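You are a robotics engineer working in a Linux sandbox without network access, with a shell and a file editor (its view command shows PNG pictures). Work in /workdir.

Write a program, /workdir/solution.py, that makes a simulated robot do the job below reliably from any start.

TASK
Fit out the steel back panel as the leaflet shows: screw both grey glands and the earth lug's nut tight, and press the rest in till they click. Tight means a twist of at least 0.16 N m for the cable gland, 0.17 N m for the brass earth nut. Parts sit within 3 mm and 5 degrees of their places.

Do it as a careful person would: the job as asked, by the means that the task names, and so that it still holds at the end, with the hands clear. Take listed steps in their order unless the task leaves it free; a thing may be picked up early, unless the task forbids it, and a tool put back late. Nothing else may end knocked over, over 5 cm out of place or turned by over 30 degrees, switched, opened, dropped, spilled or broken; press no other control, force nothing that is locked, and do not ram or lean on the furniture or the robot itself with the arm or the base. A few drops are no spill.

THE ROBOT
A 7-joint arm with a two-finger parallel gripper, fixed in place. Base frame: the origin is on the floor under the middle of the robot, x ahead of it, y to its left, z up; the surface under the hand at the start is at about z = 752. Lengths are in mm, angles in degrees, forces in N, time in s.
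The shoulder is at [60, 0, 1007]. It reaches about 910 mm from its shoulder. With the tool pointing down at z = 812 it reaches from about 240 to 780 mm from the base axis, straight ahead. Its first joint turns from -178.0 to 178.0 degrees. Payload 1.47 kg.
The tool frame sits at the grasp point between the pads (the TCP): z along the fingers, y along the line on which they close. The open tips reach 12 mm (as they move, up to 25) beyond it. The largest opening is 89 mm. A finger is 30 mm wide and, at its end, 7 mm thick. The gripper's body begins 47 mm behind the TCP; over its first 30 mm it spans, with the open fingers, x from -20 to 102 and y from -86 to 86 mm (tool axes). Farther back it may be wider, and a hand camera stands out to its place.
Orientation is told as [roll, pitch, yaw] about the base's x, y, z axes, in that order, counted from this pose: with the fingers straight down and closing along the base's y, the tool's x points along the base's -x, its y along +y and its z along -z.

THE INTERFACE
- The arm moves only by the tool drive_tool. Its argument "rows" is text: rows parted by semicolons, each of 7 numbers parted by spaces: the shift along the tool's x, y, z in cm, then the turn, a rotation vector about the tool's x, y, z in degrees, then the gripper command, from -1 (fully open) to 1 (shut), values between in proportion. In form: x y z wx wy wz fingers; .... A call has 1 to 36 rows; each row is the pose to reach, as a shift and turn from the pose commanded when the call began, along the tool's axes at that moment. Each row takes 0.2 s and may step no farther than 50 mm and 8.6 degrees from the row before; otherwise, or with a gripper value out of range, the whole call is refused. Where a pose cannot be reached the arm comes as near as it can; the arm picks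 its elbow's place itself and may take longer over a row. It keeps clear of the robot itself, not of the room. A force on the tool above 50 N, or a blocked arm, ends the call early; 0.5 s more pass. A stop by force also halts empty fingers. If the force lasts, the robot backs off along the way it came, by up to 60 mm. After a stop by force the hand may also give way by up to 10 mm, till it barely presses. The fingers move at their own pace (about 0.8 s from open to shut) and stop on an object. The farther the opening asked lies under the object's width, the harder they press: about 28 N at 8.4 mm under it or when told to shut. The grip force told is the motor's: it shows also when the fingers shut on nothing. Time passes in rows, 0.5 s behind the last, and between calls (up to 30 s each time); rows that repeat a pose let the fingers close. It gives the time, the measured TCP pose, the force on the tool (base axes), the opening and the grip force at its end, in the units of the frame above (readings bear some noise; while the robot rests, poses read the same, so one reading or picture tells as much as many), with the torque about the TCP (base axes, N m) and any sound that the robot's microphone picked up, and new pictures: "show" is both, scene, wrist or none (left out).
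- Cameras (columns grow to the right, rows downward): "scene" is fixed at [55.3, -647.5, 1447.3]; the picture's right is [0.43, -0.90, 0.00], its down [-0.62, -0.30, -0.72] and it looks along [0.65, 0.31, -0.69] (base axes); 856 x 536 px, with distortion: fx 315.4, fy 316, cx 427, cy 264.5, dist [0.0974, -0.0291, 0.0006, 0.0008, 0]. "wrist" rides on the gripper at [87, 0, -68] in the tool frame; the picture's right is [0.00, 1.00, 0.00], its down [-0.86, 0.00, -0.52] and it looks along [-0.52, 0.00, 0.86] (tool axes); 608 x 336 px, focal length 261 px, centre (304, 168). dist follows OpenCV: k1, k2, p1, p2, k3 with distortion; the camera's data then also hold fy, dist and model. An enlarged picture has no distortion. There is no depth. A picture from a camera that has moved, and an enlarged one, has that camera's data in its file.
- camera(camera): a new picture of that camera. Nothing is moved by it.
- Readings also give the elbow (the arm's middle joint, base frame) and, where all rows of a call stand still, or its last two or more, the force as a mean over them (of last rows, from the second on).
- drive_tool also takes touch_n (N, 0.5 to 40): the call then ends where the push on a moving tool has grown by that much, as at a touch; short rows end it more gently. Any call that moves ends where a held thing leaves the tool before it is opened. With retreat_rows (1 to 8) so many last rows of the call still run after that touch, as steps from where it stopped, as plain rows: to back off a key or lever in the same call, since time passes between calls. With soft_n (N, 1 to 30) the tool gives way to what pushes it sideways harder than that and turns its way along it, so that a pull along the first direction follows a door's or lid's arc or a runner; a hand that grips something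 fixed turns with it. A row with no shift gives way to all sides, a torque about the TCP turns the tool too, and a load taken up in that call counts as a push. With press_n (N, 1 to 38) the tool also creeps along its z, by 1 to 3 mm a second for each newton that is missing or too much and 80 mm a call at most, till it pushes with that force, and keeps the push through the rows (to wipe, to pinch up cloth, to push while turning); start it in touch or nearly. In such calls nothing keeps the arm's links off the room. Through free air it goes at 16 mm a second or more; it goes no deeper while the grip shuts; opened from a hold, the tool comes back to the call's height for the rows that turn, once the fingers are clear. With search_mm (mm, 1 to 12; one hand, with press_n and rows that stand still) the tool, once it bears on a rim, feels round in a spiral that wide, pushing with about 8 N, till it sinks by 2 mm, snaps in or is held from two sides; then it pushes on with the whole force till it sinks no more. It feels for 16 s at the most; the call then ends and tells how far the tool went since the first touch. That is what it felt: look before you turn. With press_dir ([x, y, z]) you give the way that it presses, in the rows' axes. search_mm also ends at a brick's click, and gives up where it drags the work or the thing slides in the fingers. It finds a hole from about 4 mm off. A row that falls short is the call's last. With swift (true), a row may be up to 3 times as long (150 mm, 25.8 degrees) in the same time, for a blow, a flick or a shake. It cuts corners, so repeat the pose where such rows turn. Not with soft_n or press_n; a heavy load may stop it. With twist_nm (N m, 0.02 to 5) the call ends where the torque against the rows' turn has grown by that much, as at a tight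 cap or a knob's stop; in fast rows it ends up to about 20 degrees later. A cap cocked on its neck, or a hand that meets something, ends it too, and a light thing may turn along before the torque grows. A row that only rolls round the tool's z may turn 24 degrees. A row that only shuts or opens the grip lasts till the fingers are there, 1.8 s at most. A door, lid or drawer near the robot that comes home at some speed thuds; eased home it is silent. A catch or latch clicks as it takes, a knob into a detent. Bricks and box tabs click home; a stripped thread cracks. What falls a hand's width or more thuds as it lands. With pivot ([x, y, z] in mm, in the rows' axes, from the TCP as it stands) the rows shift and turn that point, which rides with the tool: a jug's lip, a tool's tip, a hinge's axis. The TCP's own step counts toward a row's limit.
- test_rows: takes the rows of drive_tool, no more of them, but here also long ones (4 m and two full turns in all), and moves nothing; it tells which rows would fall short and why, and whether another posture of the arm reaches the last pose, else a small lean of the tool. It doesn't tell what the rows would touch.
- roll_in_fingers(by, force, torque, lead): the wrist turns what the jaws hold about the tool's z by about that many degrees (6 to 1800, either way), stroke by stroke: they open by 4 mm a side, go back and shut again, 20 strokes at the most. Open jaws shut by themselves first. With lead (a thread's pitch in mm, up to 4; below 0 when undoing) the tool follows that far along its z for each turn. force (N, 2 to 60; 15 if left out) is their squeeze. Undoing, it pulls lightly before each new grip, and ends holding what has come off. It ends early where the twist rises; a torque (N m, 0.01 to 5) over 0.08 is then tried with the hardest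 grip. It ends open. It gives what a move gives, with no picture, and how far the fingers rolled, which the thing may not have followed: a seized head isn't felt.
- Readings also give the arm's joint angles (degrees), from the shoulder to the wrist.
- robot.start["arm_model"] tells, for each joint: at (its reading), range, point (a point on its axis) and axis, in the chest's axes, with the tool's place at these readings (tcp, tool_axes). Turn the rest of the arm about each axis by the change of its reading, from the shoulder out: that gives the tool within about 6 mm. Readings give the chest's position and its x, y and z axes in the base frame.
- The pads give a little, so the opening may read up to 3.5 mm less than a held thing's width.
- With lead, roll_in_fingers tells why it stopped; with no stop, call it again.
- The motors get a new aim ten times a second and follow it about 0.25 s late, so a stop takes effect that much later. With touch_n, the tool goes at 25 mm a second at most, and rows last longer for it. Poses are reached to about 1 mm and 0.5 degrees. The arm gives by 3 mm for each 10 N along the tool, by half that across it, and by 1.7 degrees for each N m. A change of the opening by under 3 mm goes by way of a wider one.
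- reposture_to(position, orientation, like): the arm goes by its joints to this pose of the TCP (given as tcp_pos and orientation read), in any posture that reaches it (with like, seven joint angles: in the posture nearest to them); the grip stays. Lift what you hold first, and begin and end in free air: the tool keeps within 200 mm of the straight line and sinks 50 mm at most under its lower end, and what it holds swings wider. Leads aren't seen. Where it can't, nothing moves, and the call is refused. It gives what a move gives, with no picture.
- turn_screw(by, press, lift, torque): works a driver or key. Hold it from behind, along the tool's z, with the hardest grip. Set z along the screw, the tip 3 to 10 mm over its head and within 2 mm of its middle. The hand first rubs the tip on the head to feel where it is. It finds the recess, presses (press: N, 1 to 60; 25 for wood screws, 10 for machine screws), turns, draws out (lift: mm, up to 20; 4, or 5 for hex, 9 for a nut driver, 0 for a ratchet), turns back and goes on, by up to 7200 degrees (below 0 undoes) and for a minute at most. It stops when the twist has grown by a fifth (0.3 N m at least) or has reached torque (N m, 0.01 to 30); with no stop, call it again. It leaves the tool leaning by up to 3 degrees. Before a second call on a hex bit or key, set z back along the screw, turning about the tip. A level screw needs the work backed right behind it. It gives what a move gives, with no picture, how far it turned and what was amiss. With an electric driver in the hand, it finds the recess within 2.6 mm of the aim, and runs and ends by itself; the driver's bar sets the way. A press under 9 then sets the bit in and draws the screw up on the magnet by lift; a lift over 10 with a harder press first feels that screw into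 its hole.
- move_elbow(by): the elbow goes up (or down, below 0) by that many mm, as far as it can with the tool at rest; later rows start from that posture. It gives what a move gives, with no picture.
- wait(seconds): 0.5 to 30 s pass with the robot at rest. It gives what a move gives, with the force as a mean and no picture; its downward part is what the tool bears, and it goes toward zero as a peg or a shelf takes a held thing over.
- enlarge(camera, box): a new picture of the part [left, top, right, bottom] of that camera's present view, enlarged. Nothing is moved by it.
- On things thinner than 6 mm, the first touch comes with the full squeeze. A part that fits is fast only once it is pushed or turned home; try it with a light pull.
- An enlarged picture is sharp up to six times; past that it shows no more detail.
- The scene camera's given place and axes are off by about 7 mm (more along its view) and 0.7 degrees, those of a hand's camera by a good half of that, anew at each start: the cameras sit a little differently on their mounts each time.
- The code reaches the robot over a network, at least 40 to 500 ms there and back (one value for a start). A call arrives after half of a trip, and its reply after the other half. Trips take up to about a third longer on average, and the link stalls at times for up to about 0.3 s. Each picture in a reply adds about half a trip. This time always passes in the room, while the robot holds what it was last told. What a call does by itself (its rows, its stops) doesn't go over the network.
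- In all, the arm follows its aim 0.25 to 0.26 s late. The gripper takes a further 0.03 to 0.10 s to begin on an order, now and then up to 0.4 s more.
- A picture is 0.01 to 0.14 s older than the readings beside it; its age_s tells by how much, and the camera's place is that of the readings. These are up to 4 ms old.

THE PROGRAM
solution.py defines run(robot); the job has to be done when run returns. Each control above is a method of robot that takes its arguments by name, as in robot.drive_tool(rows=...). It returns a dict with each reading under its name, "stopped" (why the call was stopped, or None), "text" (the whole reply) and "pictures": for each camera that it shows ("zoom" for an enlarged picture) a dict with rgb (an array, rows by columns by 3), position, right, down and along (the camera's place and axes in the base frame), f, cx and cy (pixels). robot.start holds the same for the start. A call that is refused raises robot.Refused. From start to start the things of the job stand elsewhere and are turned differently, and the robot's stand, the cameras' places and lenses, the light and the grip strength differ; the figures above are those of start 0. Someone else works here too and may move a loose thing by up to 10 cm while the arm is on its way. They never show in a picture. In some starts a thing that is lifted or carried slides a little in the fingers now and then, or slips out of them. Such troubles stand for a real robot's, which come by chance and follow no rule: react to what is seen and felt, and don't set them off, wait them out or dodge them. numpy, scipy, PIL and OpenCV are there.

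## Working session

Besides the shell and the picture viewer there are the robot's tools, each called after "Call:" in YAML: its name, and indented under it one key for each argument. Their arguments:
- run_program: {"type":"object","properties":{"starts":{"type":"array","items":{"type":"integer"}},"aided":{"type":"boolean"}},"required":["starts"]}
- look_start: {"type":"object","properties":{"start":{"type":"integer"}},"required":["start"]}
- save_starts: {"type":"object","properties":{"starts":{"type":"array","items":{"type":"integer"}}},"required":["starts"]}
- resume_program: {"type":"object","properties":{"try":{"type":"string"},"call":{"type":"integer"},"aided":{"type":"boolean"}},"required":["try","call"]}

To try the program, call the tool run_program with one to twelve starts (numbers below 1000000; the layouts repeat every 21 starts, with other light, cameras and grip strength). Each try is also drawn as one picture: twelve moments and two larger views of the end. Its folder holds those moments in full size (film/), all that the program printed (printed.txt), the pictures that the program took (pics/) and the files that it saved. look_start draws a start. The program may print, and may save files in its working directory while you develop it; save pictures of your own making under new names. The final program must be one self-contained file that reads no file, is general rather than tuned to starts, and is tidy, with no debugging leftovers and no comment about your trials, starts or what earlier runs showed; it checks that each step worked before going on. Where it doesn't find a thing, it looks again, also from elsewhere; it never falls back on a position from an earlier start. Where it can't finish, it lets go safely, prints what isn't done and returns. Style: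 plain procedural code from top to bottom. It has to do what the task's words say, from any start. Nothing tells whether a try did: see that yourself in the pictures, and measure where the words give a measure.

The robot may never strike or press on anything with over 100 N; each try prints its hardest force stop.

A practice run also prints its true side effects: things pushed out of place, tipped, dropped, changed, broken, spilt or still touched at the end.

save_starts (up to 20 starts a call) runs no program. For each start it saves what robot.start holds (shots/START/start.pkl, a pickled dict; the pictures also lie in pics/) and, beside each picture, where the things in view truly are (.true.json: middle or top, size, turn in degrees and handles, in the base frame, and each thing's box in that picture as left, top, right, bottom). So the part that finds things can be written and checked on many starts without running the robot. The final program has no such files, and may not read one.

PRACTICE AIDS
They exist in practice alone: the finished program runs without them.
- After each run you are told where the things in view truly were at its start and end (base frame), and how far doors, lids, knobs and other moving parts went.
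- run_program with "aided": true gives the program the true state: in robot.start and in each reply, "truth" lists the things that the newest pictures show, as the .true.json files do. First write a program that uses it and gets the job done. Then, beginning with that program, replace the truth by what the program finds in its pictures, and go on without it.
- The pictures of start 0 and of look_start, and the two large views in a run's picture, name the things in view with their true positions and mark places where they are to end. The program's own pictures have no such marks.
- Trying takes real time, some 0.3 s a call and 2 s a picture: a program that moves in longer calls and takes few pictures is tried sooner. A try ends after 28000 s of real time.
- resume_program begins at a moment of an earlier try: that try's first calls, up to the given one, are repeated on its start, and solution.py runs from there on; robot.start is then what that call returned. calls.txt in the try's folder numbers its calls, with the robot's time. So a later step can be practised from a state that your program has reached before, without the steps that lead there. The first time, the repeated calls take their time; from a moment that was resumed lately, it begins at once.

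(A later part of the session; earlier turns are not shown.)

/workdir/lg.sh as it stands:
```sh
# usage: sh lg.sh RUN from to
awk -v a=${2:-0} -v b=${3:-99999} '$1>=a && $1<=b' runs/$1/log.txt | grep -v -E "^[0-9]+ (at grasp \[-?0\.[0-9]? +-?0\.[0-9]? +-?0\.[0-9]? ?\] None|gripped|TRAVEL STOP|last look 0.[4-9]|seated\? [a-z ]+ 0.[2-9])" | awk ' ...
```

Call:
run_program:
  starts: [0,3,4,6,10,12,14,20]
  aided: true

```text
start 0: the program ran to its end; ended at 6241 s after 2998 calls; force stops 0; side effects: none; picture: runs/032_start0/film.png
truly, at the start (base frame, mm): earth lug middle [570.0, -83.0, 767.0], turned -90.0 degrees; rubber buffer middle [574.0, 610.0, 750.0], turned -172.0 degrees; rubber buffer middle [295.0, 516.0, 750.0], turned -77.0 degrees; rubber buffer middle [656.0, 485.0, 750.0], turned 167.0 degrees; rubber buffer middle [298.0, 567.0, 750.0], turned 2.0 degrees; stepped grommet middle [614.0, 308.0, 755.0], turned -106.0 degrees; stepped grommet middle [456.0, 647.0, 752.0], turned 127.0 degrees; stepped grommet middle [472.0, 421.0, 764.0], turned -169.0 degrees; cable clip middle [315.0, 159.0, 751.0], turned 51.0 degrees; cable clip middle [316.0, -185.0, 751.0], turned 45.0 degrees; cable clip middle [613.0, -109.0, 751.0], turned -1.0 degrees; vent grille middle [298.0, 337.0, 748.0], turned -64.0 degrees; green signal lamp middle [301.0, -16.0, 754.0], turned -25.0 degrees; red signal lamp middle [611.0, 97.0, 754.0], turned -141.0 degrees; cable gland middle [617.0, -156.0, 758.0], turned -99.0 degrees; cable gland middle [769.0, -112.0, 758.0], turned -24.0 degrees
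truly, at the end (base frame, mm): earth lug middle [475.0, 340.0, 774.0], turned -90.0 degrees; rubber buffer middle [558.0, 368.0, 773.0], turned -79.0 degrees; rubber buffer middle [558.0, 32.0, 773.0], turned -157.0 degrees; rubber buffer middle [392.0, 32.0, 773.0], turned -65.0 degrees; stepped grommet middle [413.0, 315.0, 776.0], turned 146.0 degrees; stepped grommet middle [413.0, 265.0, 776.0], turned 145.0 degrees; stepped grommet middle [413.0, 215.0, 776.0], turned 100.0 degrees; cable clip middle [475.0, 70.0, 774.0], turned 90.0 degrees; cable clip middle [475.0, 180.0, 774.0], turned 90.0 degrees; cable clip middle [475.0, 125.0, 774.0], turned 90.0 degrees; vent grille middle [527.0, 270.0, 772.0], turned -90.0 degrees; green signal lamp middle [537.0, 160.0, 775.0], turned 19.0 degrees; red signal lamp middle [537.0, 105.0, 775.0], turned 95.0 degrees; cable gland middle [413.0, 152.0, 780.0], turned -60.0 degrees; cable gland middle [413.0, 88.0, 780.0], turned -61.0 degrees; brass earth nut middle [475.0, 355.0, 781.0], turned -148.0 degrees
Not done: buffer

start 3: the program ran to its end; ended at 2816 s after 1704 calls; force stops 0; side effects: none; picture: runs/032_start3/film.png
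truly, at the start (base frame, mm): earth lug middle [519.0, -390.0, 767.0], turned -89.0 degrees; rubber buffer middle [253.0, 13.0, 750.0], turned 119.0 degrees; rubber buffer middle [297.0, 353.0, 750.0], turned -133.0 degrees; rubber buffer middle [574.0, 350.0, 750.0], turned -7.0 degrees; rubber buffer middle [578.0, 109.0, 750.0], turned 85.0 degrees; stepped grommet middle [274.0, -62.0, 752.0], turned -74.0 degrees; stepped grommet middle [486.0, 354.0, 752.0], turned -145.0 degrees; stepped grommet middle [252.0, 142.0, 752.0], turned 70.0 degrees; cable clip middle [252.0, -236.0, 751.0], turned 170.0 degrees; cable clip middle [643.0, -397.0, 751.0], turned -139.0 degrees; cable clip middle [266.0, -133.0, 751.0], turned 157.0 degrees; vent grille middle [621.0, 214.0, 748.0], turned 99.0 degrees; green signal lamp middle [540.0, -320.0, 759.0], turned -79.0 degrees; red signal lamp middle [588.0, -517.0, 754.0], turned -78.0 degrees; cable gland middle [248.0, -447.0, 758.0], turned 54.0 degrees; cable gland middle [445.0, -544.0, 753.0], turned 18.0 degrees
truly, at the end (base frame, mm): earth lug middle [426.0, 40.0, 774.0], turned -90.0 degrees; rubber buffer middle [342.0, 68.0, 773.0], turned 86.0 degrees; rubber buffer middle [342.0, -268.0, 773.0], turned -92.0 degrees; rubber buffer middle [508.0, 68.0, 773.0], turned -79.0 degrees; stepped grommet middle [363.0, -35.0, 776.0], turned -174.0 degrees; stepped grommet middle [363.0, -85.0, 776.0], turned 167.0 degrees; stepped grommet middle [363.0, 15.0, 776.0], turned 116.0 degrees; cable clip middle [425.0, -175.0, 774.0], turned 90.0 degrees; cable clip middle [425.0, -120.0, 774.0], turned -90.0 degrees; vent grille middle [477.0, -30.0, 772.0], turned -90.0 degrees; green signal lamp middle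 [487.0, -140.0, 775.0], turned -27.0 degrees; cable gland middle [363.0, -212.0, 780.0], turned 60.0 degrees; cable gland middle [363.0, -148.0, 780.0], turned 0.0 degrees; brass earth nut middle [425.0, 55.0, 781.0], turned 83.0 degrees; panel leaflet middle [743.0, -94.0, 873.0], turned -86.0 degrees
The panel is fitted out.

start 4: the program ran to its end; ended at 5502 s after 3198 calls; force stops 0; side effects: none; picture: runs/032_start4/film.png
truly, at the start (base frame, mm): earth lug middle [620.0, -233.0, 767.0], turned -90.0 degrees; rubber buffer middle [353.0, 86.0, 750.0], turned 169.0 degrees; rubber buffer middle [343.0, 207.0, 750.0], turned -72.0 degrees; rubber buffer middle [369.0, 497.0, 750.0], turned 110.0 degrees; rubber buffer middle [530.0, 488.0, 750.0], turned -94.0 degrees; stepped grommet middle [574.0, 503.0, 752.0], turned 180.0 degrees; stepped grommet middle [341.0, 277.0, 752.0], turned 124.0 degrees; stepped grommet middle [607.0, 382.0, 755.0], turned 123.0 degrees; cable clip middle [374.0, -326.0, 748.0], turned 128.0 degrees; cable clip middle [381.0, -188.0, 751.0], turned 135.0 degrees; cable clip middle [474.0, -385.0, 751.0], turned 61.0 degrees; vent grille middle [751.0, 322.0, 748.0], turned 67.0 degrees; green signal lamp middle [708.0, -303.0, 754.0], turned -66.0 degrees; red signal lamp middle [355.0, 44.0, 754.0], turned -122.0 degrees; cable gland middle [672.0, 7.0, 758.0], turned 16.0 degrees; cable gland middle [588.0, -385.0, 753.0], turned -9.0 degrees
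truly, at the end (base frame, mm): earth lug middle [588.0, 116.0, 784.0], turned -90.0 degrees; rubber buffer middle [608.0, -118.0, 773.0], turned 4.0 degrees; rubber buffer middle [608.0, 218.0, 773.0], turned -80.0 degrees; rubber buffer middle [442.0, -118.0, 773.0], turned 33.0 degrees; rubber buffer middle [442.0, 218.0, 773.0], turned 179.0 degrees; stepped grommet middle [463.0, 165.0, 776.0], turned -165.0 degrees; stepped grommet middle [463.0, 115.0, 776.0], turned 141.0 degrees; stepped grommet middle [463.0, 65.0, 776.0], turned 132.0 degrees; cable clip middle [525.0, 30.0, 774.0], turned -90.0 degrees; cable clip middle [525.0, -80.0, 774.0], turned 90.0 degrees; cable clip middle [525.0, -25.0, 774.0], turned 90.0 degrees; vent grille middle [577.0, 120.0, 772.0], turned -90.0 degrees; green signal lamp middle [587.0, 10.0, 775.0], turned -47.0 degrees; red signal lamp middle [587.0, -45.0, 775.0], turned -79.0 degrees; cable gland middle [463.0, 2.0, 780.0], turned 60.0 degrees; cable gland middle [463.0, -62.0, 780.0], turned -120.0 degrees
Not done: lug

start 6: the program ran to its end; ended at 3633 s after 2016 calls; force stops 0; side effects: none; picture: runs/032_start6/film.png
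truly, at the start (base frame, mm): earth lug middle [570.0, -133.0, 767.0], turned -90.0 degrees; rubber buffer middle [503.0, 560.0, 751.0], turned 166.0 degrees; rubber buffer middle [385.0, 567.0, 750.0], turned 70.0 degrees; rubber buffer middle [297.0, 377.0, 750.0], turned 63.0 degrees; rubber buffer middle [610.0, 404.0, 751.0], turned 98.0 degrees; stepped grommet middle [287.0, 172.0, 752.0], turned -157.0 degrees; stepped grommet middle [329.0, 102.0, 752.0], turned 29.0 degrees; stepped grommet middle [617.0, 250.0, 752.0], turned -93.0 degrees; cable clip middle [297.0, -249.0, 751.0], turned 157.0 degrees; cable clip middle [639.0, -90.0, 751.0], turned -37.0 degrees; cable clip middle [680.0, -199.0, 751.0], turned -14.0 degrees; vent grille middle [738.0, 523.0, 748.0], turned 173.0 degrees; green signal lamp middle [554.0, -264.0, 754.0], turned 52.0 degrees; red signal lamp middle [629.0, 107.0, 754.0], turned 160.0 degrees; cable gland middle [733.0, -133.0, 758.0], turned 0.0 degrees; cable gland middle [330.0, -18.0, 758.0], turned -73.0 degrees
truly, at the end (base frame, mm): earth lug middle [475.0, 291.0, 774.0], turned -90.0 degrees; rubber buffer middle [392.0, 318.0, 773.0], turned 11.0 degrees; rubber buffer middle [558.0, -18.0, 773.0], turned -12.0 degrees; rubber buffer middle [558.0, 318.0, 773.0], turned 12.0 degrees; rubber buffer middle [392.0, -18.0, 773.0], turned 102.0 degrees; stepped grommet middle [413.0, 165.0, 776.0], turned -160.0 degrees; stepped grommet middle [413.0, 265.0, 776.0], turned 82.0 degrees; stepped grommet middle [413.0, 215.0, 776.0], turned -92.0 degrees; cable clip middle [475.0, 75.0, 774.0], turned -90.0 degrees; cable clip middle [475.0, 20.0, 774.0], turned -90.0 degrees; cable clip middle [475.0, 130.0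, 774.0], turned 90.0 degrees; vent grille middle [527.0, 220.0, 772.0], turned -90.0 degrees; green signal lamp middle [537.0, 110.0, 775.0], turned 61.0 degrees; red signal lamp middle [537.0, 55.0, 775.0], turned -112.0 degrees; cable gland middle [413.0, 38.0, 780.0], turned -60.0 degrees; cable gland middle [413.0, 102.0, 780.0], turned 1.0 degrees
The panel is fitted out.

start 10: the program ran to its end; ended at 8878 s after 4258 calls; force stops 0; side effects: none; picture: runs/032_start10/film.png
truly, at the start (base frame, mm): earth lug middle [520.0, 17.0, 767.0], turned -90.0 degrees; rubber buffer middle [255.0, 486.0, 750.0], turned 54.0 degrees; rubber buffer middle [449.0, 738.0, 750.0], turned -169.0 degrees; rubber buffer middle [449.0, 524.0, 757.0], turned 180.0 degrees; rubber buffer middle [260.0, 291.0, 750.0], turned 108.0 degrees; stepped grommet middle [250.0, 613.0, 752.0], turned 27.0 degrees; stepped grommet middle [577.0, 420.0, 752.0], turned 85.0 degrees; stepped grommet middle [255.0, 775.0, 752.0], turned -67.0 degrees; cable clip middle [239.0, 95.0, 751.0], turned 10.0 degrees; cable clip middle [581.0, 85.0, 751.0], turned 172.0 degrees; cable clip middle [404.0, -112.0, 751.0], turned -12.0 degrees; vent grille middle [509.0, 636.0, 757.0], turned -90.0 degrees; green signal lamp middle [673.0, 90.0, 754.0], turned 25.0 degrees; red signal lamp middle [260.0, 157.0, 754.0], turned 34.0 degrees; cable gland middle [262.0, 20.0, 753.0], turned 88.0 degrees; cable gland middle [565.0, 205.0, 758.0], turned 66.0 degrees
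truly, at the end (base frame, mm): earth lug middle [425.0, 441.0, 774.0], turned -91.0 degrees; rubber buffer middle [508.0, 468.0, 773.0], turned -10.0 degrees; rubber buffer middle [505.0, 606.0, 754.0], turned -45.0 degrees; rubber buffer middle [342.0, 132.0, 773.0], turned -158.0 degrees; rubber buffer middle [508.0, 132.0, 773.0], turned 176.0 degrees; stepped grommet middle [363.0, 365.0, 776.0], turned 13.0 degrees; stepped grommet middle [363.0, 415.0, 776.0], turned 38.0 degrees; stepped grommet middle [363.0, 315.0, 776.0], turned 0.0 degrees; cable clip middle [425.0, 280.0, 774.0], turned -90.0 degrees; cable clip middle [425.0, 170.0, 774.0], turned -90.0 degrees; cable clip middle [425.0, 225.0, 774.0], turned 90.0 degrees; vent grille middle [477.0, 370.0, 772.0], turned 90.0 degrees; green signal lamp middle [649.0, 205.0, 755.0], turned 9.0 degrees; red signal lamp middle [487.0, 205.0, 775.0], turned 89.0 degrees; cable gland middle [363.0, 188.0, 780.0], turned 61.0 degrees; cable gland middle [363.0, 252.0, 780.0], turned 60.0 degrees
Not done: green lamp, buffer

start 12: the program ran to its end; ended at 2677 s after 1334 calls; force stops 0; side effects: none; picture: runs/032_start12/film.png
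truly, at the start (base frame, mm): earth lug middle [238.0, -568.0, 767.0], turned -135.0 degrees; rubber buffer middle [664.0, -113.0, 753.0], turned 180.0 degrees; rubber buffer middle [676.0, -257.0, 750.0], turned -63.0 degrees; rubber buffer middle [736.0, -34.0, 750.0], turned 108.0 degrees; rubber buffer middle [536.0, 122.0, 750.0], turned 65.0 degrees; stepped grommet middle [535.0, -391.0, 752.0], turned -174.0 degrees; stepped grommet middle [484.0, 60.0, 752.0], turned 32.0 degrees; stepped grommet middle [625.0, -294.0, 752.0], turned 180.0 degrees; cable clip middle [128.0, -293.0, 751.0], turned -115.0 degrees; cable clip middle [406.0, -480.0, 748.0], turned 40.0 degrees; cable clip middle [28.0, -578.0, 751.0], turned 109.0 degrees; vent grille middle [682.0, 51.0, 748.0], turned -157.0 degrees; green signal lamp middle [-15.0, -553.0, 754.0], turned -145.0 degrees; red signal lamp middle [368.0, -653.0, 754.0], turned 69.0 degrees; cable gland middle [213.0, -205.0, 758.0], turned 50.0 degrees; cable gland middle [143.0, -697.0, 758.0], turned -98.0 degrees
truly, at the end (base frame, mm): earth lug middle [471.0, -201.0, 774.0], turned -135.0 degrees; rubber buffer middle [311.0, -478.0, 773.0], turned 119.0 degrees; rubber buffer middle [194.0, -361.0, 773.0], turned -154.0 degrees; rubber buffer middle [549.0, -240.0, 773.0], turned 71.0 degrees; rubber buffer middle [431.0, -123.0, 773.0], turned 32.0 degrees; stepped grommet middle [409.0, -175.0, 776.0], turned -175.0 degrees; stepped grommet middle [338.0, -246.0, 776.0], turned -26.0 degrees; stepped grommet middle [373.0, -211.0, 776.0], turned -178.0 degrees; cable clip middle [279.0, -392.0, 774.0], turned -135.0 degrees; cable clip middle [357.0, -315.0, 774.0], turned 45.0 degrees; cable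 clip middle [318.0, -353.0, 774.0], turned 45.0 degrees; vent grille middle [458.0, -288.0, 772.0], turned -135.0 degrees; green signal lamp middle [387.0, -373.0, 775.0], turned -166.0 degrees; red signal lamp middle [348.0, -411.0, 775.0], turned 54.0 degrees; cable gland middle [248.0, -336.0, 780.0], turned 15.0 degrees; cable gland middle [294.0, -291.0, 780.0], turned 15.0 degrees
The panel is fitted out.

start 14: the program ran to its end; ended at 4113 s after 2470 calls; force stops 0; side effects: none; picture: runs/032_start14/film.png
truly, at the start (base frame, mm): earth lug middle [520.0, 17.0, 767.0], turned -90.0 degrees; rubber buffer middle [601.0, 616.0, 750.0], turned -138.0 degrees; rubber buffer middle [242.0, 512.0, 750.0], turned 138.0 degrees; rubber buffer middle [260.0, 398.0, 750.0], turned 59.0 degrees; rubber buffer middle [259.0, 596.0, 750.0], turned 153.0 degrees; stepped grommet middle [590.0, 510.0, 752.0], turned 127.0 degrees; stepped grommet middle [395.0, 559.0, 761.0], turned -90.0 degrees; stepped grommet middle [580.0, 443.0, 752.0], turned 16.0 degrees; cable clip middle [264.0, -78.0, 751.0], turned -165.0 degrees; cable clip middle [240.0, 217.0, 751.0], turned -36.0 degrees; cable clip middle [375.0, -118.0, 751.0], turned 65.0 degrees; green signal lamp middle [621.0, 6.0, 754.0], turned -10.0 degrees; red signal lamp middle [588.0, 142.0, 754.0], turned -11.0 degrees; cable gland middle [583.0, 323.0, 753.0], turned -97.0 degrees; cable gland middle [562.0, 228.0, 758.0], turned 68.0 degrees; brass earth nut middle [505.0, 81.0, 755.0], turned 176.0 degrees
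truly, at the end (base frame, mm): earth lug middle [425.0, 441.0, 774.0], turned -88.0 degrees; rubber buffer middle [342.0, 132.0, 773.0], turned 23.0 degrees; rubber buffer middle [508.0, 468.0, 773.0], turned 79.0 degrees; rubber buffer middle [342.0, 468.0, 773.0], turned 18.0 degrees; rubber buffer middle [508.0, 132.0, 773.0], turned 102.0 degrees; stepped grommet middle [363.0, 315.0, 776.0], turned -123.0 degrees; stepped grommet middle [363.0, 415.0, 776.0], turned 10.0 degrees; stepped grommet middle [363.0, 365.0, 776.0], turned 8.0 degrees; cable clip middle [425.0, 170.0, 774.0], turned 90.0 degrees; cable clip middle [425.0, 225.0, 774.0], turned 90.0 degrees; cable clip middle [425.0, 280.0, 774.0], turned -90.0 degrees; vent grille middle [477.0, 370.0, 772.0], turned -90.0 degrees; green signal lamp middle [487.0, 260.0, 775.0], turned 31.0 degrees; red signal lamp middle [487.0, 205.0, 775.0], turned 43.0 degrees; cable gland middle [363.0, 188.0, 780.0], turned 59.0 degrees; cable gland middle [363.0, 252.0, 780.0], turned 120.0 degrees
The panel is fitted out.

start 20: the program ran to its end; ended at 4197 s after 2379 calls; force stops 0; side effects: none; picture: runs/032_start20/film.png
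truly, at the start (base frame, mm): earth lug middle [639.0, 238.0, 767.0], turned -45.0 degrees; rubber buffer middle [-48.0, 593.0, 750.0], turned 18.0 degrees; rubber buffer middle [415.0, 546.0, 750.0], turned 159.0 degrees; rubber buffer middle [65.0, 750.0, 750.0], turned -88.0 degrees; rubber buffer middle [194.0, 768.0, 750.0], turned -58.0 degrees; stepped grommet middle [154.0, 394.0, 755.0], turned 84.0 degrees; stepped grommet middle [378.0, 604.0, 752.0], turned 86.0 degrees; stepped grommet middle [255.0, 272.0, 752.0], turned 85.0 degrees; cable clip middle [588.0, -19.0, 751.0], turned 62.0 degrees; cable clip middle [446.0, 135.0, 758.0], turned -66.0 degrees; cable clip middle [617.0, 361.0, 751.0], turned 19.0 degrees; vent grille middle [68.0, 431.0, 753.0], turned -116.0 degrees; green signal lamp middle [340.0, 157.0, 754.0], turned -38.0 degrees; red signal lamp middle [380.0, 123.0, 754.0], turned 56.0 degrees; cable gland middle [472.0, 506.0, 758.0], turned 175.0 degrees; cable gland middle [782.0, 324.0, 758.0], turned 140.0 degrees
truly, at the end (base frame, mm): earth lug middle [272.0, 470.0, 774.0], turned -45.0 degrees; rubber buffer middle [194.0, 431.0, 773.0], turned 79.0 degrees; rubber buffer middle [431.0, 194.0, 773.0], turned 131.0 degrees; rubber buffer middle [549.0, 311.0, 773.0], turned -126.0 degrees; rubber buffer middle [311.0, 549.0, 773.0], turned 170.0 degrees; stepped grommet middle [246.0, 409.0, 776.0], turned -81.0 degrees; stepped grommet middle [281.0, 373.0, 776.0], turned 83.0 degrees; stepped grommet middle [317.0, 338.0, 776.0], turned 77.0 degrees; cable clip middle [424.0, 318.0, 774.0], turned -45.0 degrees; cable clip middle [385.0, 357.0, 774.0], turned -45.0 degrees; cable clip middle [463.0, 279.0,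 774.0], turned 135.0 degrees; vent grille middle [359.0, 457.0, 772.0], turned -45.0 degrees; green signal lamp middle [443.0, 387.0, 775.0], turned 40.0 degrees; red signal lamp middle [482.0, 348.0, 775.0], turned -105.0 degrees; cable gland middle [361.0, 293.0, 780.0], turned 165.0 degrees; cable gland middle [407.0, 248.0, 780.0], turned -135.0 degrees
The panel is fitted out.
```

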